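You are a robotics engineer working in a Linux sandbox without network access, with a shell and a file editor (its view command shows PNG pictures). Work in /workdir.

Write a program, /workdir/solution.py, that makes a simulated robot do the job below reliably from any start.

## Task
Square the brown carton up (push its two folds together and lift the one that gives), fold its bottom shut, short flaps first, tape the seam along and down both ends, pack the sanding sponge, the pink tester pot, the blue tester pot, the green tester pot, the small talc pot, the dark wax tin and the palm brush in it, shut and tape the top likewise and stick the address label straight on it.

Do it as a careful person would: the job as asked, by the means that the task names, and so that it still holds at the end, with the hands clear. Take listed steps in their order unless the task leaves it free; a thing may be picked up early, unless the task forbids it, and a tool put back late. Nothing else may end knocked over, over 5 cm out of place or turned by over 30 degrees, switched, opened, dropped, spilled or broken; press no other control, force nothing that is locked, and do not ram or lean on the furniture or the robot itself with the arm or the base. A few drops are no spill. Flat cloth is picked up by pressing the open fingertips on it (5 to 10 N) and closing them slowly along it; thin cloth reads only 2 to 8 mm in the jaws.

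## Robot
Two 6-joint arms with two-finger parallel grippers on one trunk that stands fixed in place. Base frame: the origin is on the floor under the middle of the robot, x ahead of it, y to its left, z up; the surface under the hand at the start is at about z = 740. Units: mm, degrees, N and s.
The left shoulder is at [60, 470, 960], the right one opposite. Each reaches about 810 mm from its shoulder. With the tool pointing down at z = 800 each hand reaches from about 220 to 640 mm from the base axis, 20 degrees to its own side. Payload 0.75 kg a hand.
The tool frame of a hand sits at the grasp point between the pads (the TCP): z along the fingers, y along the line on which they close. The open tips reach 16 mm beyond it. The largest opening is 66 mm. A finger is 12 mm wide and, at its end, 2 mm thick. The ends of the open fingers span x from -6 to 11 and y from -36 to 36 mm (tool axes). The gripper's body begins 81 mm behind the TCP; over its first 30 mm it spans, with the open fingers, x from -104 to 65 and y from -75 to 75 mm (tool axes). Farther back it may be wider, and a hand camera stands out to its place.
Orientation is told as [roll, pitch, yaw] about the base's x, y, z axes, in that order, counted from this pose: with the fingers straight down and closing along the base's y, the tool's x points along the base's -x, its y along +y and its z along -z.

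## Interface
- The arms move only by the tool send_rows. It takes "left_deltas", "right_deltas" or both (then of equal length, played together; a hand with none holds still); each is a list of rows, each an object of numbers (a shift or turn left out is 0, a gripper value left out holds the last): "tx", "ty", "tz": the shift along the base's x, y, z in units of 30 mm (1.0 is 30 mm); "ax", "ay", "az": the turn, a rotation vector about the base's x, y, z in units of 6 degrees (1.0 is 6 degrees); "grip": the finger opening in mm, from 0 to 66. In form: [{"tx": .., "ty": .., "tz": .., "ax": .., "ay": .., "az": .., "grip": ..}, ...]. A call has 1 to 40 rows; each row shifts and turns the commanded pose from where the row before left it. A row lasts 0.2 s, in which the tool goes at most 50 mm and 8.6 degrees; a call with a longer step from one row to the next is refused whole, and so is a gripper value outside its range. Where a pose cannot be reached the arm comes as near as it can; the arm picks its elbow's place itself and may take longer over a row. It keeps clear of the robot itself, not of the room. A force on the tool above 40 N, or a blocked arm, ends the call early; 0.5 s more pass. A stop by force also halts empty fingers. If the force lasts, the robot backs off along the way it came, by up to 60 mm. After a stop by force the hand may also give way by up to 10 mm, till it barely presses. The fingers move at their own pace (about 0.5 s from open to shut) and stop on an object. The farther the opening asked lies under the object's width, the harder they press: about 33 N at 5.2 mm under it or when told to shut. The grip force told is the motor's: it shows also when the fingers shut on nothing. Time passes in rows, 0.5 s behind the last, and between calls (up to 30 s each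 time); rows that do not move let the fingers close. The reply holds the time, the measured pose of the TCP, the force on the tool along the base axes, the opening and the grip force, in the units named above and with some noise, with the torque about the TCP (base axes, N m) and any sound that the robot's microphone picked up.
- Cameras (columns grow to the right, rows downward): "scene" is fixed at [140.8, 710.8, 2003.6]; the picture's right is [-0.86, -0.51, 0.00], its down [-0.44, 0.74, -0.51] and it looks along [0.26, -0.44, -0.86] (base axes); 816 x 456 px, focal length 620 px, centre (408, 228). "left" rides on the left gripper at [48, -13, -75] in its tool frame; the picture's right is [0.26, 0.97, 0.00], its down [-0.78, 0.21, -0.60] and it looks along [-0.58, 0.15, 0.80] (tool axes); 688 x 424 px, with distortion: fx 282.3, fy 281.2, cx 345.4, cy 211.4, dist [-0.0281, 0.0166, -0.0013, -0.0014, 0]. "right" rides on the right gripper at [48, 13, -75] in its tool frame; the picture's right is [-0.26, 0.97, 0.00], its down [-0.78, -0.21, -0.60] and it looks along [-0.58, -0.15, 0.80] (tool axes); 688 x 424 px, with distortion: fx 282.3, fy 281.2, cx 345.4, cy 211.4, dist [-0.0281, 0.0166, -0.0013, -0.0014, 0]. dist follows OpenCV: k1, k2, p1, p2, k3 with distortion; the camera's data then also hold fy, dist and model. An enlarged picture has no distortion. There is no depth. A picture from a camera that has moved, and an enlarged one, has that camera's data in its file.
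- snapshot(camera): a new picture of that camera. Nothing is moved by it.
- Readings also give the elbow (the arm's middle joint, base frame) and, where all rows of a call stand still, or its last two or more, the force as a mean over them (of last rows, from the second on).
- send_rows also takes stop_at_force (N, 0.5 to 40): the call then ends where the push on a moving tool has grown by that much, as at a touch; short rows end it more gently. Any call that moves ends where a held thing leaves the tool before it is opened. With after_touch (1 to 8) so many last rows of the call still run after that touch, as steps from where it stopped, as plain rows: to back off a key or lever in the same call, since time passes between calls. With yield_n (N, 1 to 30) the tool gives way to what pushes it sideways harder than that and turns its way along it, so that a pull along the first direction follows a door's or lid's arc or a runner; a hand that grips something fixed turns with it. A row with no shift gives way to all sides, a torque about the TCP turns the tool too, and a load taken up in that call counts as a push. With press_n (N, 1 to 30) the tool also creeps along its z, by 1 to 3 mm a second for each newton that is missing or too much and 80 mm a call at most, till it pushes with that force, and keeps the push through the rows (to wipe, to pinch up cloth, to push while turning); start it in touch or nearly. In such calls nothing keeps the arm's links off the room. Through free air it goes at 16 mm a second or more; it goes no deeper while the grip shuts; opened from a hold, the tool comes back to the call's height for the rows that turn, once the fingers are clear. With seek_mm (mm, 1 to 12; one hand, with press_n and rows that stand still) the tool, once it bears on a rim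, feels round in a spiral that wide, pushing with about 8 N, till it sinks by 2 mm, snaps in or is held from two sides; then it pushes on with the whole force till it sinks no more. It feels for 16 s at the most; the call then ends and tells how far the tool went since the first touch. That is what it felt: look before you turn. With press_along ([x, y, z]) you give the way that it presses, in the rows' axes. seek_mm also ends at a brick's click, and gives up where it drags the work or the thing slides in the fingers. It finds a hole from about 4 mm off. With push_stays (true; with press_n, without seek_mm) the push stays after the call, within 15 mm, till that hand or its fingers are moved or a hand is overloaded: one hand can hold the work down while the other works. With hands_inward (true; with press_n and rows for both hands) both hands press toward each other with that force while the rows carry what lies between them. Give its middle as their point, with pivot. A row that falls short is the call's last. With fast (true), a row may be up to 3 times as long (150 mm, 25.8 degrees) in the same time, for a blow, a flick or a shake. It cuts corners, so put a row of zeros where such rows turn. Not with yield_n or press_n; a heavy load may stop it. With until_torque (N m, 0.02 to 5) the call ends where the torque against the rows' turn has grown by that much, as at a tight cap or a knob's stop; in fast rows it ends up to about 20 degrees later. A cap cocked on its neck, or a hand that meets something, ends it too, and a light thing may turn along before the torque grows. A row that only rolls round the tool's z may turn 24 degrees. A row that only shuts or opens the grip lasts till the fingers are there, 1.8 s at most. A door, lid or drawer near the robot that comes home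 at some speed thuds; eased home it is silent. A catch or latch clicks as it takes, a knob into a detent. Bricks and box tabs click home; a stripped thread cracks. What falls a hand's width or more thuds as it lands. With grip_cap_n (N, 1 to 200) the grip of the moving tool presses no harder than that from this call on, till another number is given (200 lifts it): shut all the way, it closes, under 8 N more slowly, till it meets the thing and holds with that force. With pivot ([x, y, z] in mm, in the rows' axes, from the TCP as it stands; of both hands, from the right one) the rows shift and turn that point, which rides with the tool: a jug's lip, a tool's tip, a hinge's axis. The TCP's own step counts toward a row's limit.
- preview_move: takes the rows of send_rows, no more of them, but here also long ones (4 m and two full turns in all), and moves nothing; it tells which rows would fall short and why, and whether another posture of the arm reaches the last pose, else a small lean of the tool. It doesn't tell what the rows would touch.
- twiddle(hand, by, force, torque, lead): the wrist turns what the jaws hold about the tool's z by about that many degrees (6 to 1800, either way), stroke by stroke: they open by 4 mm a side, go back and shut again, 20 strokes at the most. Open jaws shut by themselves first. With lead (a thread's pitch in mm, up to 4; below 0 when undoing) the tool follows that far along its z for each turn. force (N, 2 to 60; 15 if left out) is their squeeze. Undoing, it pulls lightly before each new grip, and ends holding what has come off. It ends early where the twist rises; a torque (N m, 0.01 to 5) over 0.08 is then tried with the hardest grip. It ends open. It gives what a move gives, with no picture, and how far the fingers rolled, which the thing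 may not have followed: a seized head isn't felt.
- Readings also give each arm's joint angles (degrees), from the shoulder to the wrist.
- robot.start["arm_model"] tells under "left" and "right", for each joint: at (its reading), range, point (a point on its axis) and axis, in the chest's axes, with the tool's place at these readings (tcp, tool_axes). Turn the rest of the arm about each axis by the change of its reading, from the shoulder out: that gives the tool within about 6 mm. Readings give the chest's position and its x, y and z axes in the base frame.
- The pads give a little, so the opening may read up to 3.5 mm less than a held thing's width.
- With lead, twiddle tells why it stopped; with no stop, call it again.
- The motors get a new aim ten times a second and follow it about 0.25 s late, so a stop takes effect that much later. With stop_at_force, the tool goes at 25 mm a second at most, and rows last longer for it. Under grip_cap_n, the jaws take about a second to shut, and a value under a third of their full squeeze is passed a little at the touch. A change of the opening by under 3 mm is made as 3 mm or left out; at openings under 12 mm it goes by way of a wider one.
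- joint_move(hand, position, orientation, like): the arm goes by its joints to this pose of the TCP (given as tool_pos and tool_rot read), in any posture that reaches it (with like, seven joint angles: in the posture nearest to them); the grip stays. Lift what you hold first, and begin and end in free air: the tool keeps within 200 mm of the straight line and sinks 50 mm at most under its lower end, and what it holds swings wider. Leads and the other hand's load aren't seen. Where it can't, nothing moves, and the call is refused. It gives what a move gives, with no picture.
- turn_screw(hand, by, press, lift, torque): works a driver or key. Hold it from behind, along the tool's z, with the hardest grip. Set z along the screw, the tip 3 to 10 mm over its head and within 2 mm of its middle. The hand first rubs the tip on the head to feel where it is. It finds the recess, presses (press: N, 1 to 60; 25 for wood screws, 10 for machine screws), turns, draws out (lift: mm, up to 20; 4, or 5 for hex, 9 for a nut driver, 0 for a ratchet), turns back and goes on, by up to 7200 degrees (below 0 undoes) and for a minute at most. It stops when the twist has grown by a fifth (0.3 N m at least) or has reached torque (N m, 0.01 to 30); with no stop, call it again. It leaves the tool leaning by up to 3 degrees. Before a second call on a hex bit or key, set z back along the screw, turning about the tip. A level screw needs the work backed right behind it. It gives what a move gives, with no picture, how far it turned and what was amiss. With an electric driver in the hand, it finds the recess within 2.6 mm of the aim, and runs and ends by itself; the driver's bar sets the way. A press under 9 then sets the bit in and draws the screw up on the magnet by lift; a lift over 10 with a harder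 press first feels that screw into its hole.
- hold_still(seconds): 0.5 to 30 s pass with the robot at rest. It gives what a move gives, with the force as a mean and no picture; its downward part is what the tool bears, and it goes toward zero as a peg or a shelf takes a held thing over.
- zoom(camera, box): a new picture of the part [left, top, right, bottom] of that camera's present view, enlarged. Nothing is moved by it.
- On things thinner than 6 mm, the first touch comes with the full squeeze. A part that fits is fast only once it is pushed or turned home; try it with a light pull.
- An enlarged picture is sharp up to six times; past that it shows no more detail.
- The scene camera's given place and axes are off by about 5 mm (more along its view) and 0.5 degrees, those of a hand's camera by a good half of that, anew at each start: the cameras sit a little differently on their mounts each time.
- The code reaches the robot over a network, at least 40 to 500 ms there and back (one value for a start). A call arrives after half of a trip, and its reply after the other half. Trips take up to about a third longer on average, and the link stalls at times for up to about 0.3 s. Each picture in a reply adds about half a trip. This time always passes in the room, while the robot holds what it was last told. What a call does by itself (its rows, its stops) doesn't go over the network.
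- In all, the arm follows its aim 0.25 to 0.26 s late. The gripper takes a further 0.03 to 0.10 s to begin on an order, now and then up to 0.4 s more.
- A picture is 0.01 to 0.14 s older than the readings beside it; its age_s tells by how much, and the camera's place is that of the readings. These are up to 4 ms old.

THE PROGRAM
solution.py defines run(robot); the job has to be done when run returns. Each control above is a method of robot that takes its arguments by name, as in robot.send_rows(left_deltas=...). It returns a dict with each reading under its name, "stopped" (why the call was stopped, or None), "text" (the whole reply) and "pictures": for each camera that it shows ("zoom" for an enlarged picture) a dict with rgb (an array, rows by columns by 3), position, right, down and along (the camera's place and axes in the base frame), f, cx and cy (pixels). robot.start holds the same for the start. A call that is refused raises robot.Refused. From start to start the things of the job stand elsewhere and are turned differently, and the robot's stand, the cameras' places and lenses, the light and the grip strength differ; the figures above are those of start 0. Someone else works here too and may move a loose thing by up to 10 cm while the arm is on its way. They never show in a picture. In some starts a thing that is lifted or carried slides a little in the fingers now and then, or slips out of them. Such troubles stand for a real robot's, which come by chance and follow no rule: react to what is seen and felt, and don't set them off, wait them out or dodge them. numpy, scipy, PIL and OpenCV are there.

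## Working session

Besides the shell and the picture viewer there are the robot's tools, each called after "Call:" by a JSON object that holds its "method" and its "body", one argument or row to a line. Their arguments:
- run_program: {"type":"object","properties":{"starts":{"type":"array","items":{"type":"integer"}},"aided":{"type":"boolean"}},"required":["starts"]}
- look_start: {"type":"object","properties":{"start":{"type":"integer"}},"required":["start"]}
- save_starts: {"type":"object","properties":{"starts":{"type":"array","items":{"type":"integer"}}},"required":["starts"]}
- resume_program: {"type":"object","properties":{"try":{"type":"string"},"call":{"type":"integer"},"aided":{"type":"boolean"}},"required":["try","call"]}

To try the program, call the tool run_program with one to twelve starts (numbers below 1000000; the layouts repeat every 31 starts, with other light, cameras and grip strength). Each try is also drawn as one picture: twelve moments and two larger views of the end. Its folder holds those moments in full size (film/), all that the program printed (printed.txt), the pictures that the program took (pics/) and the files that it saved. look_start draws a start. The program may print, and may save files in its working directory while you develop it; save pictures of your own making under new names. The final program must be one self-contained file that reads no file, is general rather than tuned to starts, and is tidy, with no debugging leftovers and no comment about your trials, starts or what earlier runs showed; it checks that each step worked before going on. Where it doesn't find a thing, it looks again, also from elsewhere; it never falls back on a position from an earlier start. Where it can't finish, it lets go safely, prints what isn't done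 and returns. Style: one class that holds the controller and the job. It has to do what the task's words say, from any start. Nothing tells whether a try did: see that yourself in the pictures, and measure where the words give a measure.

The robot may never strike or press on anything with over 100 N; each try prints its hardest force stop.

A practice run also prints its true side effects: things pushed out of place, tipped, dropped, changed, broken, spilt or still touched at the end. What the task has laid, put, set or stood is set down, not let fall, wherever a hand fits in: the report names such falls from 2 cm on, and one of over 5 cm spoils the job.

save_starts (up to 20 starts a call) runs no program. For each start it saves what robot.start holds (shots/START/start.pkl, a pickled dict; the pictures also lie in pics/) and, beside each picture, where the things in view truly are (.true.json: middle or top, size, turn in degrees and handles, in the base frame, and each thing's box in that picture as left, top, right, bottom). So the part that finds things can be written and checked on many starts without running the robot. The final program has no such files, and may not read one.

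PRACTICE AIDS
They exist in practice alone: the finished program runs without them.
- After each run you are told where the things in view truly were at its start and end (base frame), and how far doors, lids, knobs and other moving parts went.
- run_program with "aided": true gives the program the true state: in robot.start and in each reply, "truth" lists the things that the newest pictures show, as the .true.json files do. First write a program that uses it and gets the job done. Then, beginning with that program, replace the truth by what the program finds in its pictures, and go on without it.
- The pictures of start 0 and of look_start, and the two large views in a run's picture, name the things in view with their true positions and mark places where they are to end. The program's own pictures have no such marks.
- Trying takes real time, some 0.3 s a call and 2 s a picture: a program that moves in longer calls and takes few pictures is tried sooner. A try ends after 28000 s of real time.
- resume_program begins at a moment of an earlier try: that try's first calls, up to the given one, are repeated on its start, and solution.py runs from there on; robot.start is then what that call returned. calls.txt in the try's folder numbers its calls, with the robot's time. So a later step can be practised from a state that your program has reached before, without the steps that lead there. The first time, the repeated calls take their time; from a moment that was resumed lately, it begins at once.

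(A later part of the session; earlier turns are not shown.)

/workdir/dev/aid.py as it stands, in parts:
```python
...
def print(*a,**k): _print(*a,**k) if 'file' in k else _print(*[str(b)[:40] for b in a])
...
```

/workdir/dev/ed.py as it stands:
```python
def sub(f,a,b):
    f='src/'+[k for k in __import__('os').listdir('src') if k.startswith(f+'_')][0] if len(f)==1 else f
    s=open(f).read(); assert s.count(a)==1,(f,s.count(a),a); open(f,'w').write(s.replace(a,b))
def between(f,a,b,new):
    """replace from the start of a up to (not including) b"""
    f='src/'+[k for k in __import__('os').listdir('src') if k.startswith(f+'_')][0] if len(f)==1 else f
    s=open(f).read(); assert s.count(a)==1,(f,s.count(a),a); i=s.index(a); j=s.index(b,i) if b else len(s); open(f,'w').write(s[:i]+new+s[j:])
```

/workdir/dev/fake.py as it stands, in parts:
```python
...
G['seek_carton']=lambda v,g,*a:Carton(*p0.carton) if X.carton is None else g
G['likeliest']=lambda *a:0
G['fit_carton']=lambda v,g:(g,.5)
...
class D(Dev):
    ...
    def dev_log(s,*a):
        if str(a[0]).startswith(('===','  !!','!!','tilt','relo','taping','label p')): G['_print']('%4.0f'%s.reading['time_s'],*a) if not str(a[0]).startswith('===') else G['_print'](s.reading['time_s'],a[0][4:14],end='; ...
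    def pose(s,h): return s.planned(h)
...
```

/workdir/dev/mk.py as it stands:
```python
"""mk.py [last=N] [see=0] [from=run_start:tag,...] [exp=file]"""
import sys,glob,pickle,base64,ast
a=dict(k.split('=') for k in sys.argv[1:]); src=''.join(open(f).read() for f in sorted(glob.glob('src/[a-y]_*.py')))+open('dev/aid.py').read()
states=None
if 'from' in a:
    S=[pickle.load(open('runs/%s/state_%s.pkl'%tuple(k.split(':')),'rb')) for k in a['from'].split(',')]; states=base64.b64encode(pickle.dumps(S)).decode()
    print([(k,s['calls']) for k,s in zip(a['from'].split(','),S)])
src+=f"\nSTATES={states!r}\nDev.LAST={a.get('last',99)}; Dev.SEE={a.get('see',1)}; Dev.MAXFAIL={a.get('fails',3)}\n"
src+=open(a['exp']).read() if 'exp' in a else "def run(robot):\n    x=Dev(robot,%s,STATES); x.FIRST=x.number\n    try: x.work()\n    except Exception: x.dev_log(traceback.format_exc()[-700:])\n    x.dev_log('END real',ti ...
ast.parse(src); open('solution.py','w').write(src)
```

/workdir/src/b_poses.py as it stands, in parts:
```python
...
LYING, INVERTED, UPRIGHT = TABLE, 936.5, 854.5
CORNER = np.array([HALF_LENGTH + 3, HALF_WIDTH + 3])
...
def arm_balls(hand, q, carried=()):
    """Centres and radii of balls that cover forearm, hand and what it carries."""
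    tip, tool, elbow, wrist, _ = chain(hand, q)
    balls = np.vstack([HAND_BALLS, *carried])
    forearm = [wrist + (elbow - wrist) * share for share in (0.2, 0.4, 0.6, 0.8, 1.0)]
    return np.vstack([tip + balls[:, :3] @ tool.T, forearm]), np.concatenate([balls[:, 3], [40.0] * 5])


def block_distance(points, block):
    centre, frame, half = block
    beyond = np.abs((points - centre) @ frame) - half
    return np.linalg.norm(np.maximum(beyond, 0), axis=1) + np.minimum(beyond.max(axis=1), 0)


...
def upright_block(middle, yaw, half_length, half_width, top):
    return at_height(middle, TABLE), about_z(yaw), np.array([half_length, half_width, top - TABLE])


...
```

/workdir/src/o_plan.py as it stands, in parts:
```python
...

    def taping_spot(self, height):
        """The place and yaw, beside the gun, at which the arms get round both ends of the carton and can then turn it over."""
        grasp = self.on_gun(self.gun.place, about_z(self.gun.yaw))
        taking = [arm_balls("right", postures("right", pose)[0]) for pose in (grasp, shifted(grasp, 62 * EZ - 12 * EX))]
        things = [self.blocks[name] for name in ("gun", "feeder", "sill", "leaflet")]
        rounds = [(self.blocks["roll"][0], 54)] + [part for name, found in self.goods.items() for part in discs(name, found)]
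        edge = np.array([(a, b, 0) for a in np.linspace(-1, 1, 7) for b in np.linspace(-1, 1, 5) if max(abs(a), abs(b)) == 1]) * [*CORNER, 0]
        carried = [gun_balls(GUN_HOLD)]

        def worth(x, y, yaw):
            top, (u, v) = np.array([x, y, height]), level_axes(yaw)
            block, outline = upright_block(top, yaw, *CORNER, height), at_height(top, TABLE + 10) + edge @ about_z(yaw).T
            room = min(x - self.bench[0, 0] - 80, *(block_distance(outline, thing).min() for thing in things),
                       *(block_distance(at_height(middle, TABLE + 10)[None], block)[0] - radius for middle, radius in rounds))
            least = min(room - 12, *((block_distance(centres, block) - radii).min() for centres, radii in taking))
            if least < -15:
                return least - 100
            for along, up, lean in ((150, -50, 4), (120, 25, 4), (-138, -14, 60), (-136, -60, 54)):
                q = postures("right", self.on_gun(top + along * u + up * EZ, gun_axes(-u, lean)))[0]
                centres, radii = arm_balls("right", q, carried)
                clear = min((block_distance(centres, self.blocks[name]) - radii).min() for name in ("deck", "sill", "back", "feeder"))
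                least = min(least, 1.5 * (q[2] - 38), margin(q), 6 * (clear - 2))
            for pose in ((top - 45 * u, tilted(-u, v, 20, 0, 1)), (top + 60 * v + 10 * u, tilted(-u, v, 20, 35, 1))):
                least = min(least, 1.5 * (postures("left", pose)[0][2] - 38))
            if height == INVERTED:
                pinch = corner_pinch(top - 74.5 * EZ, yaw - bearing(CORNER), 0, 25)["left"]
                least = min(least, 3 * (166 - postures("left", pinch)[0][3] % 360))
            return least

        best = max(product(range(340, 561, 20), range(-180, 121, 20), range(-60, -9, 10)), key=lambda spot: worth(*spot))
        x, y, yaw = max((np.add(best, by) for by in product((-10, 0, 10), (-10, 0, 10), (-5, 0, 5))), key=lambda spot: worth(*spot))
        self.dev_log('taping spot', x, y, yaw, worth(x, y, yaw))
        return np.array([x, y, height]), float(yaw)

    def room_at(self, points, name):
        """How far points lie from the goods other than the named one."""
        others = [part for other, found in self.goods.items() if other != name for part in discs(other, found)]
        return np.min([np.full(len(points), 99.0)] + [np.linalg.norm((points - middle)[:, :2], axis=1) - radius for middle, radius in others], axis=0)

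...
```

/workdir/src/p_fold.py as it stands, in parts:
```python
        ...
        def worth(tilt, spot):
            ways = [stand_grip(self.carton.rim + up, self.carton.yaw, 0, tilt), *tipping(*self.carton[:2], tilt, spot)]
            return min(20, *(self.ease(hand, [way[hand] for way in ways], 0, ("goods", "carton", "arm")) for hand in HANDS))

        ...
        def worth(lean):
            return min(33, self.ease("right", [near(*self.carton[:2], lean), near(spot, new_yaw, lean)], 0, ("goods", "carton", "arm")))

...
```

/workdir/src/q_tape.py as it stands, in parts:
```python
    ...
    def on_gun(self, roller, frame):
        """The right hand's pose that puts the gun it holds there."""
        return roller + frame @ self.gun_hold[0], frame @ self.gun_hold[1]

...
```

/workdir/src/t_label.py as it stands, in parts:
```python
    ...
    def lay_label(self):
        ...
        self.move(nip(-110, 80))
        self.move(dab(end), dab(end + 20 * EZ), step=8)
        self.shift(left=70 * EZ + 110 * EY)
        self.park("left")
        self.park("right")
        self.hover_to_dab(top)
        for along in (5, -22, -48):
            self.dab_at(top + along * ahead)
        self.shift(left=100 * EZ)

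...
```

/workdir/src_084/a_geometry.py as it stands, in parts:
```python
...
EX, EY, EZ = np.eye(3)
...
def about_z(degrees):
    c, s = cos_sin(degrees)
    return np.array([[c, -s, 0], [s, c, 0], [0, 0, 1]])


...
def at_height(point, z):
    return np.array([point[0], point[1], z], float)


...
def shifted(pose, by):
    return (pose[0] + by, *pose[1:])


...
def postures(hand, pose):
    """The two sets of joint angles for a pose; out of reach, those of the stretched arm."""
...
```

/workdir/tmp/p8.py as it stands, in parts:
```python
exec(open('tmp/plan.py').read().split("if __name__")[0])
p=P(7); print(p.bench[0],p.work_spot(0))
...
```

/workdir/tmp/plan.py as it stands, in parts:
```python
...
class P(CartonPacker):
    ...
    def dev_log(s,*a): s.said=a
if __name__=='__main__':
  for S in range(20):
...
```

```bash
cd /workdir && cat > tmp/p7.py <<'E'
exec(open('tmp/plan.py').read().split("if __name__")[0])
src=open('src/o_plan.py').read(); i=src.index('    def taping_spot'); j=src.index('    def room_at'); body=src[i:j]
def variant(*subs):
    b=body
    for a,c in subs: assert a in b; b=b.replace(a,c)
    ns=dict(globals()); exec('class Q(P):\n'+b,ns); return ns['Q']
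fine=('range(340, 561, 20), range(-180, 121, 20), range(-60, -9, 10)','range(330, 481, 15), range(-130, 81, 15), range(-50, -14, 5)')
for name,Q in (('fine',variant(fine)),('172',variant(('166 -','172 -'),fine)),('t33',variant(('166 -','172 -'),('0, 25)["left"]','0, 33)["left"]'),fine)),('no',variant(('if height == INVERTED','if False'),fine))):
  for S in (7,8,5):
    p=Q(S); out=[name,S]; p.goods={}; t=time.time()
    for H in (INVERTED,UPRIGHT): sp,yaw=p.taping_spot(H); out+=[np.round(p.said[1:])]
    print(*out,round(time.time()-t,1))
p=P(7); p.goods={}
grasp=p.on_gun(p.gun.place,about_z(p.gun.yaw)); taking=[arm_balls("right",postures("right",pose)[0]) for pose in (grasp,shifted(grasp,62*EZ-12*EX))]
edge=np.array([(a,b,0) for a in np.linspace(-1,1,7) for b in np.linspace(-1,1,5) if max(abs(a),abs(b))==1])*[*CORNER,0]
for x,y,yaw in ((340,40,-20),(350,30,-25),(360,40,-25),(350,45,-25),(420,20,-30)):
    top=np.array([x,y,INVERTED]); block=upright_block(top,yaw,*CORNER,INVERTED); o=at_height(top,750)+edge@about_z(yaw).T
    print(x,y,yaw,block_distance(o,p.blocks['gun']).min(),block_distance(at_height(p.blocks['roll'][0],750)[None],block)-54,[(block_distance(c,block)-r).min() for c,r in taking])
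E
python3 tmp/p7.py
```

```text
fine 7 [360.  45. -25.   1.] [420.  35. -25.   6.] 1.1
fine 8 [400.   5. -30.  12.] [440.   0. -30.  22.] 1.6
fine 5 [350. -10. -30.  18.] [440.   5. -30.  21.] 1.7
172 7 [335.  35. -25.   4.] [420.  35. -25.   6.] 1.1
172 8 [365.  15. -25.  16.] [440.   0. -30.  22.] 1.6
172 5 [335. -20. -30.  20.] [440.   5. -30.  21.] 1.7
t33 7 [340.  35. -25.   4.] [420.  35. -25.   6.] 1.1
t33 8 [360.  10. -25.  18.] [440.   0. -30.  22.] 1.6
t33 5 [360.  10. -25.  18.] [440.   5. -30.  21.] 1.6
no 7 [335.  35. -25.   6.] [420.  35. -25.   6.] 1.0
no 8 [345.  15. -25.  25.] [440.   0. -30.  22.] 1.4
no 5 [345.   5. -25.  30.] [440.   5. -30.  21.] 1.5
340 40 -20 92.67865331589174 [23.64] [np.float64(68.39431898774859), np.float64(72.49856070765651)]
350 30 -25 75.75513467416962 [7.8] [np.float64(60.56522127400697), np.float64(65.63664041489525)]
360 40 -25 85.40004797733557 [14.96] [np.float64(73.85448176178045), np.float64(78.92590090266876)]
350 45 -25 90.74599707945606 [22.06] [np.float64(74.15983807955672), np.float64(79.231257220445)]
420 20 -30 57.7593652688945 [0.97] [np.float64(82.2249116288096), np.float64(88.22491162880951)]
```

```bash
cd /workdir && cat > tmp/e.py <<'E'
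exec(open('dev/ed.py').read())
between('o','        best = max(product(range(340','        self.dev_log(\'taping spot\'','''        good = sorted(product(range(335, 531, 15), range(-160, 111, 15), range(-55, -14, 5)), key=lambda spot: -worth(*spot))[:5]
        x, y, yaw = max((np.add(spot, by) for spot in good for by in product((-7, 0, 7), (-7, 0, 7), (-2, 0, 2))), key=lambda spot: worth(*spot))
''')
sub('o','166 - postures','168 - postures')
E
python3 tmp/e.py; python3 tmp/plan.py 2>&1 | cut -c1-200; cat dev/dryall.sh
```

```text
0 False [ 513. -322.] flat [475. -44.] [440. -29.] ['sanding', 'palm'] [418. -55. -35.  30.] [447. -48. -28.  33.] [ 25. -10. -28.  15.] 4.0
1 False [ 378. -373.] flat [408. -74.] [398. -56.] ['blue'] [357. -78. -35.  34.] [417. -85. -38.  24.] [ 39.  35. 142.   8.] 3.3
2 False [ 393. -373.] flat [362. -84.] [413. -56.] ['sanding'] [365. -70. -33.  36.] [417. -78. -38.  27.] [ 32.  25. 142.  11.] 3.5
3 False [ 413. -272.] flat [424.  24.] [425.  37.] ['blue', 'green'] [387. -25. -30.  31.] [447. -47. -28.  32.] [ 32. -10. -28.  13.] 3.6
4 False [ 386. -324.] flat [367. -46.] [406.  -7.] ['blue', 'dark'] [388. -48. -30.  36.] [440. -63. -33.  31.] [ 39. -10. -33.  10.] 3.4
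5 False [ 439. -227.] flat [421.  58.] [425.  66.] [] [365.  -3. -28.  20.] [440.   5. -30.  21.] [ 25. -20. -30.  11.] 3.3
6 False [ 389. -378.] flat [320. -92.] [409. -61.] ['palm'] [365. -70. -33.  36.] [417. -85. -38.  24.] [ 39.  35. 142.   8.] 3.5
7 False [ 414. -171.] flat [364. 117.] [425. 137.] ['sanding', 'green'] [358.  42. -25.   4.] [447.  28. -30.   7.] [ 25. -25. -30.  10.] 2.5
8 False [ 414. -221.] flat [390.  61.] [425.  87.] ['small', 'palm'] [373.  12. -27.  18.] [440.  -2. -30.  22.] [ 25. -20. -30.  11.] 3.1
9 False [ 460. -230.] flat [431.  57.] [431.  63.] ['palm'] [372.  -3. -28.  27.] [440.   5. -30.  21.] [ 25. -20. -30.  11.] 3.4
10 False [ 474. -282.] flat [407.  18.] [425.  11.] ['blue'] [388. -47. -30.  36.] [447. -40. -28.  30.] [ 25. -10. -28.  15.] 4.1
11 False [ 472. -327.] flat [423. -57.] [425. -34.] ['sanding', 'blue'] [388. -47. -30.  36.] [447. -48. -28.  33.] [ 25. -10. -28.  15.] 4.7
12 False [ 486. -223.] flat [440.  55.] [440.  70.] ['blue'] [388. -10. -30.  24.] [440.  12. -30.  19.] [ 25. -20. -30.  11.] 3.3
13 False [ 514. -221.] flat [496.  70.] [440.  72.] ['blue'] [410. -25. -32.  21.] [440.   5. -30.  21.] [ 25. -20. -30.  11.] 2.9
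14 False [ 464. -221.] flat [446.  70.] [440.  72.] ['blue'] [372.  -3. -28.  25.] [440.  13. -30.  19.] [ 25. -20. -30.  11.] 3.4
15 False [ 486. -233.] flat [431.  60.] [431.  60.] [] [388. -17. -30.  27.] [440.   5. -30.  21.] [ 25. -20. -30.  11.] 3.4
16 False [ 461. -326.] flat [458. -51.] [440. -33.] [] [388. -47. -30.  36.] [447. -48. -28.  33.] [ 25. -10. -28.  15.] 4.7
17 False [ 429. -275.] flat [328.  16.] [425.  18.] ['dark'] [373. -32. -30.  31.] [448. -47. -28.  32.] [ 25. -10. -28.  15.] 4.0
18 False [ 415. -329.] flat [425. -34.] [425. -22.] ['sanding'] [388. -48. -30.  36.] [440. -62. -32.  31.] [ 32. -10. -32.  13.] 4.2
19 False [ 343. -274.] flat [301.  -1.] [363.  43.] ['sanding', 'pink', 'green', 'dark'] [388. -47. -30.  36.] [417. -62. -38.  21.] [ 46. -15. -38.   2.] 2.7
#!/bin/bash
[ -z "$NORUN" ] && echo "$@" | tr ' ' '\n' | xargs -P 2 -I{} sh -c 'python3 dev/fake.py {} > tmp/dry{}.txt 2>&1'
for s in "$@"; do echo "#$s $(sed 's/[0-9.]* [0-9]* [a-z ]*; //g' tmp/dry$s.txt | grep -v "reloc\|'stand'\|taped\|tape seen\|tilt\|label seen" | sed -e 's/\[.persist., .persist.,//; s/\(\.[0-9]\)[0-9]*/\1/g; s/taping spot/ts/; s/label plan/lp/; s/  */ /g; s/calls.*//' | tr '\n' '|' | cut -c1-400)"; done
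```

```bash
cd /workdir && python3 - <<'E'
exec(open('dev/ed.py').read())
sub('dev/fake.py',"G['likeliest']=lambda *a:0","G['likeliest']=lambda *a:0; G['colour_gains']=lambda *a:np.ones(3)")
sub('dev/fake.py',"'taping','label p')","'taping','label p','slant')")
E
python3 dev/mk.py see=0 && time dev/dryall.sh 2 7 17 19 1 14; grep -ho 'tilt [^;]*' tmp/dry{2,7,17,19,1,14}.txt | cut -c1-70
```

```text
#2  321 ts 365 -70 -33 35.6| 321 slant 20 33| 872 ts 417 -78 -38 26.6| 872 slant 20 33|1048 lp (32, 25, 142.0) 11.0|END 1203.4 |
#7  305 ts 358 42 -25 4.2| 305 slant 0 28.3| 862 ts 447 28 -30 6.6| 862 slant -10 27.1|1035 lp (25, -25, -30.0) 9.6|END 1166.9 |
#17  294 ts 373 -32 -30 31.3| 294 slant 20 33| 856 ts 448 -47 -28 31.5| 856 slant 10 33|1028 lp (25, -10, -28.0) 15.4|END 1161.8 |
#19  396 ts 387 -25 -30 31.2| 396 slant 20 33| 976 ts 418 -33 -37 17.5| 976 slant 20 33|1147 lp (46, -15, -37.0) 2.3|END 1305.0 |
#1  307 ts 357 -78 -35 34.4| 307 slant 20 33| 842 ts 417 -85 -38 24.2| 842 slant 20 33|1013 lp (39, 35, 142.0) 7.6|1096 !! limit left [55.5 57.7 19.1 -0. 61.2 63. ] ['stick_label', 'lay_label', 'shift', 'move']|END 1171.4 |
#14  272 ts 372 -3 -28 24.8| 272 slant 20 33| 828 ts 440 13 -30 18.6| 828 slant 0 31.9| 999 lp (25, -20, -30.0) 10.7|END 1132.6 |
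tilt 48 [350.    0.  936.5] 17.44340843928967
tilt 44 [330.   45.2 936.5] 20
tilt 44 [350.   20.  936.5] 20
tilt 52 [370.   20.  936.5] -29.542706720115348
tilt 52 [370.    0.  936.5] 5.457293279884652
tilt 40 [370.   20.  936.5] 20
real	0m36.209s
user	1m9.302s
sys	0m1.539s
```

```bash
cd /workdir && sed -i 's/        self.shift(left=100 \* EZ)/        self.shift(left=70 * EZ + 60 * EY)/' src/t_label.py && python3 dev/mk.py see=4 last=4 sec=1100 fails=2
```

```text
(no output)
```

Call:
{"method": "run_program", "body": {
  "starts": [2,14,15,16,10,5,1,8,18,7,12,17],
  "aided": true
}}

```text
start 2: the program ran to its end; ended at 426 s after 189 calls; force stops 1, the hardest at 40 N; side effects: none; picture: runs/085_start2/film.png
truly, at the start (base frame, mm): sanding sponge middle [457.0, 213.0, 752.0], turned -90.0 degrees; brown carton inside top [296.0, -11.0, 828.0], turned -78.0 degrees; pink tester pot middle [493.0, 315.0, 762.0], turned 3.0 degrees; blue tester pot middle [390.0, 388.0, 762.0], turned 19.0 degrees; green tester pot middle [321.0, 226.0, 762.0], turned -157.0 degrees; small talc pot middle [267.0, 342.0, 762.0], turned 26.0 degrees; dark wax tin middle [239.0, 204.0, 753.0], turned 149.0 degrees; palm brush middle [394.0, 311.0, 761.0], turned 150.0 degrees; address label middle [451.0, -512.0, 815.0], turned -91.0 degrees; brown carton left wall middle [337.0, 33.0, 749.0], turned to 2.0 degrees (shut 90.0, open 0.0); brown carton left top flap middle [430.0, 53.0, 749.0], turned to 0.0 degrees (shut 90.0, open 0.0); brown carton left bottom flap middle [244.0, 14.0, 749.0], turned to 0.0 degrees (shut 90.0, open 0.0); brown carton front top flap middle [441.0, 19.0, 742.0], turned to 0.0 degrees (shut 90.0, open 0.0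); brown carton front bottom flap middle [247.0, -21.0, 742.0], turned to 0.0 degrees (shut 90.0, open 0.0); cross rail middle [362.0, 474.0, 746.0], turned 0.0 degrees; brown carton back wall middle [379.0, -167.0, 752.0], turned to 178.0 degrees (shut 90.0, open 0.0)
truly, at the end (base frame, mm): brown carton middle [262.0, -88.0, 881.0], turned -44.0 degrees; sanding sponge middle [470.0, 429.0, 760.0], turned 121.0 degrees; pink tester pot middle [493.0, 315.0, 762.0], turned 3.0 degrees; blue tester pot middle [390.0, 388.0, 762.0], turned 19.0 degrees; green tester pot middle [362.0, 259.0, 761.0], turned -178.0 degrees; small talc pot middle [267.0, 342.0, 762.0], turned 26.0 degrees; dark wax tin middle [239.0, 204.0, 753.0], turned 149.0 degrees; palm brush middle [394.0, 311.0, 761.0], turned 150.0 degrees; address label middle [451.0, -512.0, 815.0], turned -91.0 degrees; brown carton right bottom flap middle [432.0, -155.0, 976.0], turned to 1.0 degrees (shut 90.0, open 0.0); brown carton front bottom flap middle [261.0, -88.0, 980.0], turned to -1.1 degrees (shut 90.0, open 0.0); brown carton right wall middle [433.0, -155.0, 881.0], turned to 55.6 degrees (shut 90.0, open 0.0); brown carton back bottom flap middle [431.0, -52.0, 980.0], turned to -0.2 degrees (shut 90.0, open 0.0); brown carton left bottom flap middle [261.0, 15.0, 976.0], turned to 1.2 degrees (shut 90.0, open 0.0); brown carton back wall middle [431.0, -52.0, 881.0], turned to 124.4 degrees (shut 90.0, open 0.0); red tape gun middle [360.0, -376.0, 769.0], turned 2.0 degrees
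truly, parts that move: brown carton left wall turns from 90 (shut) to 0 (open) degrees: 2 at the start, 2 to 135 on the way, 55.6 at the end; brown carton left top flap turns from 90 (shut) to 0 (open) degrees: 0 at the start, 0 to 0 on the way, 0 at the end; brown carton left bottom flap turns from 90 (shut) to 0 (open) degrees: 0 at the start, -18 to 3.7 on the way, 1.2 at the end; brown carton front top flap turns from 90 (shut) to 0 (open) degrees: 0 at the start, 0 to 0 on the way, 0 at the end; brown carton front bottom flap turns from 90 (shut) to 0 (open) degrees: 0 at the start, -2.4 to 1.5 on the way, -1.1 at the end; brown carton back wall turns from 90 (shut) to 0 (open) degrees: 178 at the start, 45 to 178 on the way, 124.4 at the end; brown carton back bottom flap turns from 90 (shut) to 0 (open) degrees: 0 at the start, -12.2 to 15.8 on the way, -0.2 at the end; brown carton right bottom flap turns from 90 (shut) to 0 (open) degrees: -0 at the start, -18.7 to 12.1 on the way, 1 at the end
Trouble: the carton is not to be seen
Trouble: the carton is not to be seen

start 14: the program ran to its end; ended at 538 s after 238 calls; force stops 0; side effects: none; picture: runs/085_start14/film.png
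truly, at the start (base frame, mm): brown carton middle [447.0, 155.0, 742.0], turned -90.0 degrees; sanding sponge middle [585.0, 355.0, 752.0], turned -87.0 degrees; brown carton inside top [397.0, 155.0, 828.0], turned -90.0 degrees; pink tester pot middle [331.0, 361.0, 762.0], turned -149.0 degrees; blue tester pot middle [501.0, 307.0, 762.0], turned -77.0 degrees; green tester pot middle [588.0, 443.0, 762.0], turned -101.0 degrees; small talc pot middle [295.0, 520.0, 762.0], turned 83.0 degrees; dark wax tin middle [504.0, 530.0, 753.0], turned 87.0 degrees; palm brush middle [416.0, 526.0, 761.0], turned -65.0 degrees; address label middle [522.0, -360.0, 815.0], turned -90.0 degrees; brown carton back bottom flap middle [348.0, -15.0, 752.0], turned to 0.0 degrees (shut 90.0, open 0.0); brown carton back wall middle [447.0, -15.0, 752.0], turned to 178.0 degrees (shut 90.0, open 0.0); brown carton front bottom flap middle [348.0, 155.0, 742.0], turned to 0.0 degrees (shut 90.0, open 0.0); brown carton left bottom flap middle [352.0, 190.0, 749.0], turned to 0.0 degrees (shut 90.0, open 0.0); brown carton left wall middle [447.0, 190.0, 749.0], turned to 2.0 degrees (shut 90.0, open 0.0); brown carton back top flap middle [546.0, -15.0, 752.0], turned to 0.0 degrees (shut 90.0, open 0.0)
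truly, at the end (base frame, mm): brown carton middle [345.0, -76.0, 881.0], turned -25.0 degrees; sanding sponge middle [585.0, 355.0, 752.0], turned -87.0 degrees; brown carton inside top [382.0, 2.0, 931.0], turned -25.0 degrees; pink tester pot middle [331.0, 361.0, 762.0], turned -149.0 degrees; blue tester pot middle [501.0, 307.0, 762.0], turned -77.0 degrees; green tester pot middle [588.0, 443.0, 762.0], turned -101.0 degrees; small talc pot middle [295.0, 520.0, 762.0], turned 83.0 degrees; dark wax tin middle [504.0, 530.0, 753.0], turned 87.0 degrees; palm brush middle [416.0, 526.0, 761.0], turned -65.0 degrees; address label middle [522.0, -360.0, 815.0], turned -90.0 degrees; cross rail middle [462.0, 624.0, 746.0], turned 0.0 degrees; cross rail middle [462.0, 680.0, 746.0], turned 0.0 degrees
truly, parts that move: brown carton back bottom flap turns from 90 (shut) to 0 (open) degrees: 0 at the start, -1.5 to 90.3 on the way, 90.3 at the end; brown carton back wall turns from 90 (shut) to 0 (open) degrees: 178 at the start, 45 to 178 on the way, 92.3 at the end; brown carton front bottom flap turns from 90 (shut) to 0 (open) degrees: 0 at the start, -1.4 to 90.3 on the way, 90.1 at the end; brown carton left bottom flap turns from 90 (shut) to 0 (open) degrees: 0 at the start, -18.3 to 147.7 on the way, 90.2 at the end; brown carton left wall turns from 90 (shut) to 0 (open) degrees: 2 at the start, 2 to 135 on the way, 87.7 at the end; brown carton back top flap turns from 90 (shut) to 0 (open) degrees: 0 at the start, 0 to 0 on the way, 0 at the end; brown carton left top flap turns from 90 (shut) to 0 (open) degrees: 0 at the start, 0 to 0 on the way, -0 at the end; brown carton right bottom flap turns from 90 (shut) to 0 (open) degrees: -0 at the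 start, -20 to 149.1 on the way, 90.9 at the end
Trouble: neither fold gives

start 15: the program ran to its end; ended at 543 s after 231 calls; force stops 0; side effects: none; picture: runs/085_start15/film.png
truly, at the start (base frame, mm): brown carton middle [407.0, 142.0, 742.0], turned -74.0 degrees; sanding sponge middle [554.0, 552.0, 752.0], turned 91.0 degrees; brown carton inside top [360.0, 128.0, 828.0], turned -74.0 degrees; pink tester pot middle [309.0, 329.0, 762.0], turned -132.0 degrees; blue tester pot middle [538.0, 374.0, 762.0], turned -96.0 degrees; green tester pot middle [447.0, 333.0, 762.0], turned 152.0 degrees; small talc pot middle [343.0, 461.0, 762.0], turned 30.0 degrees; dark wax tin middle [440.0, 421.0, 753.0], turned -58.0 degrees; palm brush middle [546.0, 442.0, 761.0], turned -111.0 degrees; address label middle [544.0, -372.0, 815.0], turned -92.0 degrees; brown carton front bottom flap middle [312.0, 115.0, 742.0], turned to 0.0 degrees (shut 90.0, open 0.0); brown carton back bottom flap middle [360.0, -49.0, 752.0], turned to 0.0 degrees (shut 90.0, open 0.0); brown carton left bottom flap middle [306.0, 149.0, 749.0], turned to 0.0 degrees (shut 90.0, open 0.0); brown carton back wall middle [455.0, -21.0, 752.0], turned to 178.0 degrees (shut 90.0, open 0.0); brown carton left wall middle [397.0, 176.0, 749.0], turned to 2.0 degrees (shut 90.0, open 0.0); brown carton front top flap middle [502.0, 170.0, 742.0], turned to 0.0 degrees (shut 90.0, open 0.0)
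truly, at the end (base frame, mm): sanding sponge middle [554.0, 552.0, 752.0], turned 91.0 degrees; brown carton inside top [362.0, 7.0, 931.0], turned -25.0 degrees; pink tester pot middle [309.0, 329.0, 762.0], turned -132.0 degrees; blue tester pot middle [538.0, 374.0, 762.0], turned -96.0 degrees; green tester pot middle [461.0, 339.0, 762.0], turned 146.0 degrees; small talc pot middle [343.0, 461.0, 762.0], turned 30.0 degrees; dark wax tin middle [440.0, 421.0, 753.0], turned -58.0 degrees; palm brush middle [546.0, 442.0, 761.0], turned -111.0 degrees; address label middle [544.0, -372.0, 815.0], turned -92.0 degrees; cross rail middle [462.0, 624.0, 746.0], turned 0.0 degrees; rose apron middle [425.0, 790.0, 766.0], turned -90.0 degrees; cross rail middle [462.0, 680.0, 746.0], turned 0.0 degrees; rose apron middle [495.0, 790.0, 766.0], turned -90.0 degrees; drying board middle [462.0, 790.0, 747.0], turned -90.0 degrees
truly, parts that move: brown carton front bottom flap turns from 90 (shut) to 0 (open) degrees: 0 at the start, -1.4 to 90.4 on the way, 90.1 at the end; brown carton back bottom flap turns from 90 (shut) to 0 (open) degrees: 0 at the start, -1.5 to 90.3 on the way, 90.3 at the end; brown carton left bottom flap turns from 90 (shut) to 0 (open) degrees: 0 at the start, -16.7 to 156.2 on the way, 95.1 at the end; brown carton back wall turns from 90 (shut) to 0 (open) degrees: 178 at the start, 45 to 178 on the way, 92.3 at the end; brown carton left wall turns from 90 (shut) to 0 (open) degrees: 2 at the start, 2 to 135 on the way, 87.7 at the end; brown carton front top flap turns from 90 (shut) to 0 (open) degrees: 0 at the start, 0 to 0.8 on the way, 0.8 at the end; brown carton left top flap turns from 90 (shut) to 0 (open) degrees: 0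 at the start, 0 to 0 on the way, 0 at the end; brown carton right bottom flap turns from 90 (shut) to 0 (open) degrees: -0 at the start, -18.9 to 143.5 on the way, 91.3 at the end

start 16: the program ran to its end; ended at 568 s after 248 calls; force stops 0; side effects: none; picture: runs/085_start16/film.png
truly, at the start (base frame, mm): brown carton middle [456.0, 33.0, 742.0], turned -88.0 degrees; sanding sponge middle [590.0, 295.0, 752.0], turned -109.0 degrees; brown carton inside top [406.0, 32.0, 828.0], turned -88.0 degrees; pink tester pot middle [330.0, 295.0, 762.0], turned 137.0 degrees; blue tester pot middle [445.0, 258.0, 762.0], turned -99.0 degrees; green tester pot middle [500.0, 363.0, 762.0], turned 119.0 degrees; small talc pot middle [324.0, 440.0, 762.0], turned -150.0 degrees; dark wax tin middle [413.0, 348.0, 753.0], turned -162.0 degrees; palm brush middle [593.0, 203.0, 761.0], turned -32.0 degrees; address label middle [519.0, -465.0, 815.0], turned -90.0 degrees; brown carton back bottom flap middle [362.0, -140.0, 752.0], turned to 0.0 degrees (shut 90.0, open 0.0); brown carton front bottom flap middle [357.0, 30.0, 742.0], turned to 0.0 degrees (shut 90.0, open 0.0); brown carton left bottom flap middle [360.0, 65.0, 749.0], turned to 0.0 degrees (shut 90.0, open 0.0); brown carton back wall middle [461.0, -137.0, 752.0], turned to 178.0 degrees (shut 90.0, open 0.0); brown carton left wall middle [455.0, 68.0, 749.0], turned to 2.0 degrees (shut 90.0, open 0.0); brown carton back top flap middle [560.0, -134.0, 752.0], turned to 0.0 degrees (shut 90.0, open 0.0)
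truly, at the end (base frame, mm): brown carton middle [343.0, -117.0, 881.0], turned -28.0 degrees; sanding sponge middle [590.0, 295.0, 752.0], turned -109.0 degrees; brown carton inside top [384.0, -41.0, 931.0], turned -28.0 degrees; pink tester pot middle [330.0, 295.0, 762.0], turned 137.0 degrees; blue tester pot middle [450.0, 268.0, 762.0], turned -107.0 degrees; green tester pot middle [500.0, 363.0, 762.0], turned 119.0 degrees; dark wax tin middle [413.0, 348.0, 753.0], turned -162.0 degrees; palm brush middle [407.0, 476.0, 761.0], turned -31.0 degrees; address label middle [519.0, -465.0, 815.0], turned -90.0 degrees; cross rail middle [462.0, 580.0, 746.0], turned 0.0 degrees; rose apron middle [495.0, 690.0, 766.0], turned -90.0 degrees; drying board middle [462.0, 690.0, 747.0], turned -90.0 degrees; cross rail middle [462.0, 524.0, 746.0], turned 0.0 degrees
truly, parts that move: brown carton back bottom flap turns from 90 (shut) to 0 (open) degrees: 0 at the start, -1.4 to 90.4 on the way, 90.3 at the end; brown carton front bottom flap turns from 90 (shut) to 0 (open) degrees: 0 at the start, -1.4 to 90.4 on the way, 90.1 at the end; brown carton left bottom flap turns from 90 (shut) to 0 (open) degrees: 0 at the start, -19.3 to 148.9 on the way, 90.8 at the end; brown carton back wall turns from 90 (shut) to 0 (open) degrees: 178 at the start, 45 to 178 on the way, 92.3 at the end; brown carton left wall turns from 90 (shut) to 0 (open) degrees: 2 at the start, 2 to 135 on the way, 87.7 at the end; brown carton back top flap turns from 90 (shut) to 0 (open) degrees: 0 at the start, 0 to 0 on the way, 0 at the end; brown carton left top flap turns from 90 (shut) to 0 (open) degrees: 0 at the start, 0 to 0 on the way, 0 at the end; brown carton front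 top flap turns from 90 (shut) to 0 (open) degrees: 0 at the start, 0 to 0.9 on the way, 0.9 at the end

start 10: the program ran to its end; ended at 626 s after 335 calls; force stops 0; side effects: none; picture: runs/085_start10/film.png
truly, at the start (base frame, mm): brown carton middle [386.0, 101.0, 742.0], turned -76.0 degrees; sanding sponge middle [550.0, 302.0, 752.0], turned 91.0 degrees; brown carton inside top [338.0, 89.0, 828.0], turned -76.0 degrees; pink tester pot middle [558.0, 407.0, 762.0], turned 1.0 degrees; blue tester pot middle [406.0, 293.0, 762.0], turned -178.0 degrees; green tester pot middle [495.0, 511.0, 762.0], turned 53.0 degrees; small talc pot middle [347.0, 362.0, 762.0], turned 91.0 degrees; dark wax tin middle [446.0, 429.0, 753.0], turned -108.0 degrees; palm brush middle [311.0, 274.0, 761.0], turned 16.0 degrees; address label middle [532.0, -421.0, 815.0], turned -84.0 degrees; brown carton front bottom flap middle [291.0, 77.0, 742.0], turned to 0.0 degrees (shut 90.0, open 0.0); brown carton left bottom flap middle [286.0, 112.0, 749.0], turned to 0.0 degrees (shut 90.0, open 0.0); brown carton back bottom flap middle [332.0, -88.0, 752.0], turned to 0.0 degrees (shut 90.0, open 0.0); brown carton left wall middle [378.0, 135.0, 749.0], turned to 2.0 degrees (shut 90.0, open 0.0); brown carton back wall middle [428.0, -64.0, 752.0], turned to 178.0 degrees (shut 90.0, open 0.0); cross rail middle [462.0, 574.0, 746.0], turned 0.0 degrees
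truly, at the end (base frame, mm): brown carton middle [346.0, -100.0, 881.0], turned -28.0 degrees; sanding sponge middle [550.0, 302.0, 752.0], turned 91.0 degrees; brown carton inside top [387.0, -24.0, 931.0], turned -28.0 degrees; pink tester pot middle [558.0, 407.0, 762.0], turned 1.0 degrees; blue tester pot middle [400.0, 496.0, 762.0], turned -118.0 degrees; green tester pot middle [495.0, 511.0, 762.0], turned 53.0 degrees; small talc pot middle [347.0, 362.0, 762.0], turned 91.0 degrees; dark wax tin middle [446.0, 429.0, 753.0], turned -108.0 degrees; palm brush middle [311.0, 274.0, 761.0], turned 16.0 degrees; address label middle [532.0, -421.0, 815.0], turned -84.0 degrees; brown carton front bottom flap middle [366.0, -62.0, 937.0], turned to 90.2 degrees (shut 90.0, open 0.0); brown carton right bottom flap middle [459.0, -61.0, 932.0], turned to 91.0 degrees (shut 90.0, open 0.0); brown carton left bottom flap middle [319.0, 12.0, 932.0], turned to 91.3 degrees (shut 90.0, open 0.0); brown carton back wall middle [432.0, 50.0, 881.0], turned to 91.7 degrees (shut 90.0, open 0.0); brown carton back bottom flap middle [412.0, 12.0, 937.0], turned to 90.3 degrees (shut 90.0, open 0.0); brown carton right wall middle [496.0, -83.0, 881.0], turned to 88.3 degrees (shut 90.0, open 0.0)
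truly, parts that move: brown carton front bottom flap turns from 90 (shut) to 0 (open) degrees: 0 at the start, -1.4 to 90.5 on the way, 90.2 at the end; brown carton left bottom flap turns from 90 (shut) to 0 (open) degrees: 0 at the start, -19 to 149.8 on the way, 91.3 at the end; brown carton back bottom flap turns from 90 (shut) to 0 (open) degrees: 0 at the start, -1.1 to 90.4 on the way, 90.3 at the end; brown carton left wall turns from 90 (shut) to 0 (open) degrees: 2 at the start, 2 to 135 on the way, 88.3 at the end; brown carton back wall turns from 90 (shut) to 0 (open) degrees: 178 at the start, 45 to 178 on the way, 91.7 at the end; brown carton left top flap turns from 90 (shut) to 0 (open) degrees: 0 at the start, 0 to 0 on the way, 0 at the end; brown carton back top flap turns from 90 (shut) to 0 (open) degrees: 0 at the start, 0 to 0 on the way, 0 at the end; brown carton right wall turns from 90 (shut) to 0 (open) degrees: 2 at the start, 2 to 135 on the way, 88.3 at the end
Trouble: the tape has not taken
Trouble: the tape has not taken

start 5: the program ran to its end; ended at 480 s after 243 calls; force stops 0; side effects: none; picture: runs/085_start5/film.png
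truly, at the start (base frame, mm): brown carton middle [424.0, 143.0, 742.0], turned -92.0 degrees; sanding sponge middle [595.0, 347.0, 752.0], turned -90.0 degrees; brown carton inside top [374.0, 145.0, 828.0], turned -92.0 degrees; pink tester pot middle [493.0, 406.0, 762.0], turned -105.0 degrees; blue tester pot middle [562.0, 497.0, 762.0], turned -78.0 degrees; green tester pot middle [485.0, 318.0, 762.0], turned -160.0 degrees; small talc pot middle [320.0, 479.0, 762.0], turned 58.0 degrees; dark wax tin middle [414.0, 490.0, 753.0], turned -8.0 degrees; palm brush middle [312.0, 332.0, 761.0], turned -15.0 degrees; address label middle [497.0, -366.0, 815.0], turned -90.0 degrees; brown carton back bottom flap middle [320.0, -24.0, 752.0], turned to 0.0 degrees (shut 90.0, open 0.0); brown carton front bottom flap middle [325.0, 146.0, 742.0], turned to 0.0 degrees (shut 90.0, open 0.0); brown carton back wall middle [419.0, -26.0, 752.0], turned to 178.0 degrees (shut 90.0, open 0.0); brown carton left bottom flap middle [330.0, 181.0, 749.0], turned to 0.0 degrees (shut 90.0, open 0.0); brown carton left wall middle [425.0, 179.0, 749.0], turned to 2.0 degrees (shut 90.0, open 0.0); cross rail middle [462.0, 624.0, 746.0], turned 0.0 degrees
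truly, at the end (base frame, mm): brown carton middle [332.0, -82.0, 881.0], turned -26.0 degrees; sanding sponge middle [595.0, 347.0, 752.0], turned -90.0 degrees; brown carton inside top [371.0, -4.0, 931.0], turned -26.0 degrees; pink tester pot middle [493.0, 406.0, 762.0], turned -105.0 degrees; blue tester pot middle [562.0, 497.0, 762.0], turned -78.0 degrees; green tester pot middle [485.0, 318.0, 762.0], turned -160.0 degrees; dark wax tin middle [414.0, 490.0, 753.0], turned -8.0 degrees; palm brush middle [312.0, 332.0, 761.0], turned -15.0 degrees; address label middle [497.0, -366.0, 815.0], turned -90.0 degrees; cross rail middle [462.0, 624.0, 746.0], turned 0.0 degrees; cross rail middle [462.0, 680.0, 746.0], turned 0.0 degrees; rose apron middle [495.0, 790.0, 766.0], turned -90.0 degrees
truly, parts that move: brown carton back bottom flap turns from 90 (shut) to 0 (open) degrees: 0 at the start, -1.1 to 90.3 on the way, 90.3 at the end; brown carton front bottom flap turns from 90 (shut) to 0 (open) degrees: 0 at the start, -0.7 to 90.4 on the way, 90.1 at the end; brown carton back wall turns from 90 (shut) to 0 (open) degrees: 178 at the start, 45 to 178 on the way, 92.3 at the end; brown carton left bottom flap turns from 90 (shut) to 0 (open) degrees: 0 at the start, -19.1 to 150.2 on the way, 91.5 at the end; brown carton left wall turns from 90 (shut) to 0 (open) degrees: 2 at the start, 2 to 135 on the way, 87.7 at the end; brown carton back top flap turns from 90 (shut) to 0 (open) degrees: 0 at the start, 0 to 0.4 on the way, 0.4 at the end; brown carton right wall turns from 90 (shut) to 0 (open) degrees: 2 at the start, 2 to 135 on the way, 87.7 at the end; brown carton left top flap turns from 90 (shut) to 0 (open) degrees: 0 at the start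, 0 to 0.1 on the way, 0.1 at the end
Trouble: the carton has not stayed square

start 1: the program ran to its end; ended at 501 s after 250 calls; force stops 0; side effects: none; picture: runs/085_start1/film.png
truly, at the start (base frame, mm): brown carton middle [387.0, 10.0, 742.0], turned -76.0 degrees; sanding sponge middle [436.0, 295.0, 752.0], turned -83.0 degrees; brown carton inside top [339.0, -3.0, 828.0], turned -76.0 degrees; pink tester pot middle [253.0, 197.0, 762.0], turned 72.0 degrees; blue tester pot middle [363.0, 210.0, 762.0], turned 90.0 degrees; green tester pot middle [450.0, 200.0, 762.0], turned 109.0 degrees; small talc pot middle [298.0, 379.0, 762.0], turned 119.0 degrees; dark wax tin middle [340.0, 287.0, 753.0], turned -59.0 degrees; palm brush middle [417.0, 392.0, 761.0], turned 173.0 degrees; address label middle [436.0, -512.0, 815.0], turned -93.0 degrees; brown carton left wall middle [378.0, 44.0, 749.0], turned to 2.0 degrees (shut 90.0, open 0.0); brown carton left bottom flap middle [286.0, 20.0, 749.0], turned to 0.0 degrees (shut 90.0, open 0.0); brown carton front bottom flap middle [291.0, -15.0, 742.0], turned to 0.0 degrees (shut 90.0, open 0.0); brown carton left top flap middle [470.0, 67.0, 749.0], turned to 0.0 degrees (shut 90.0, open 0.0); brown carton front top flap middle [483.0, 34.0, 742.0], turned to 0.0 degrees (shut 90.0, open 0.0); cross rail middle [412.0, 474.0, 746.0], turned 0.0 degrees
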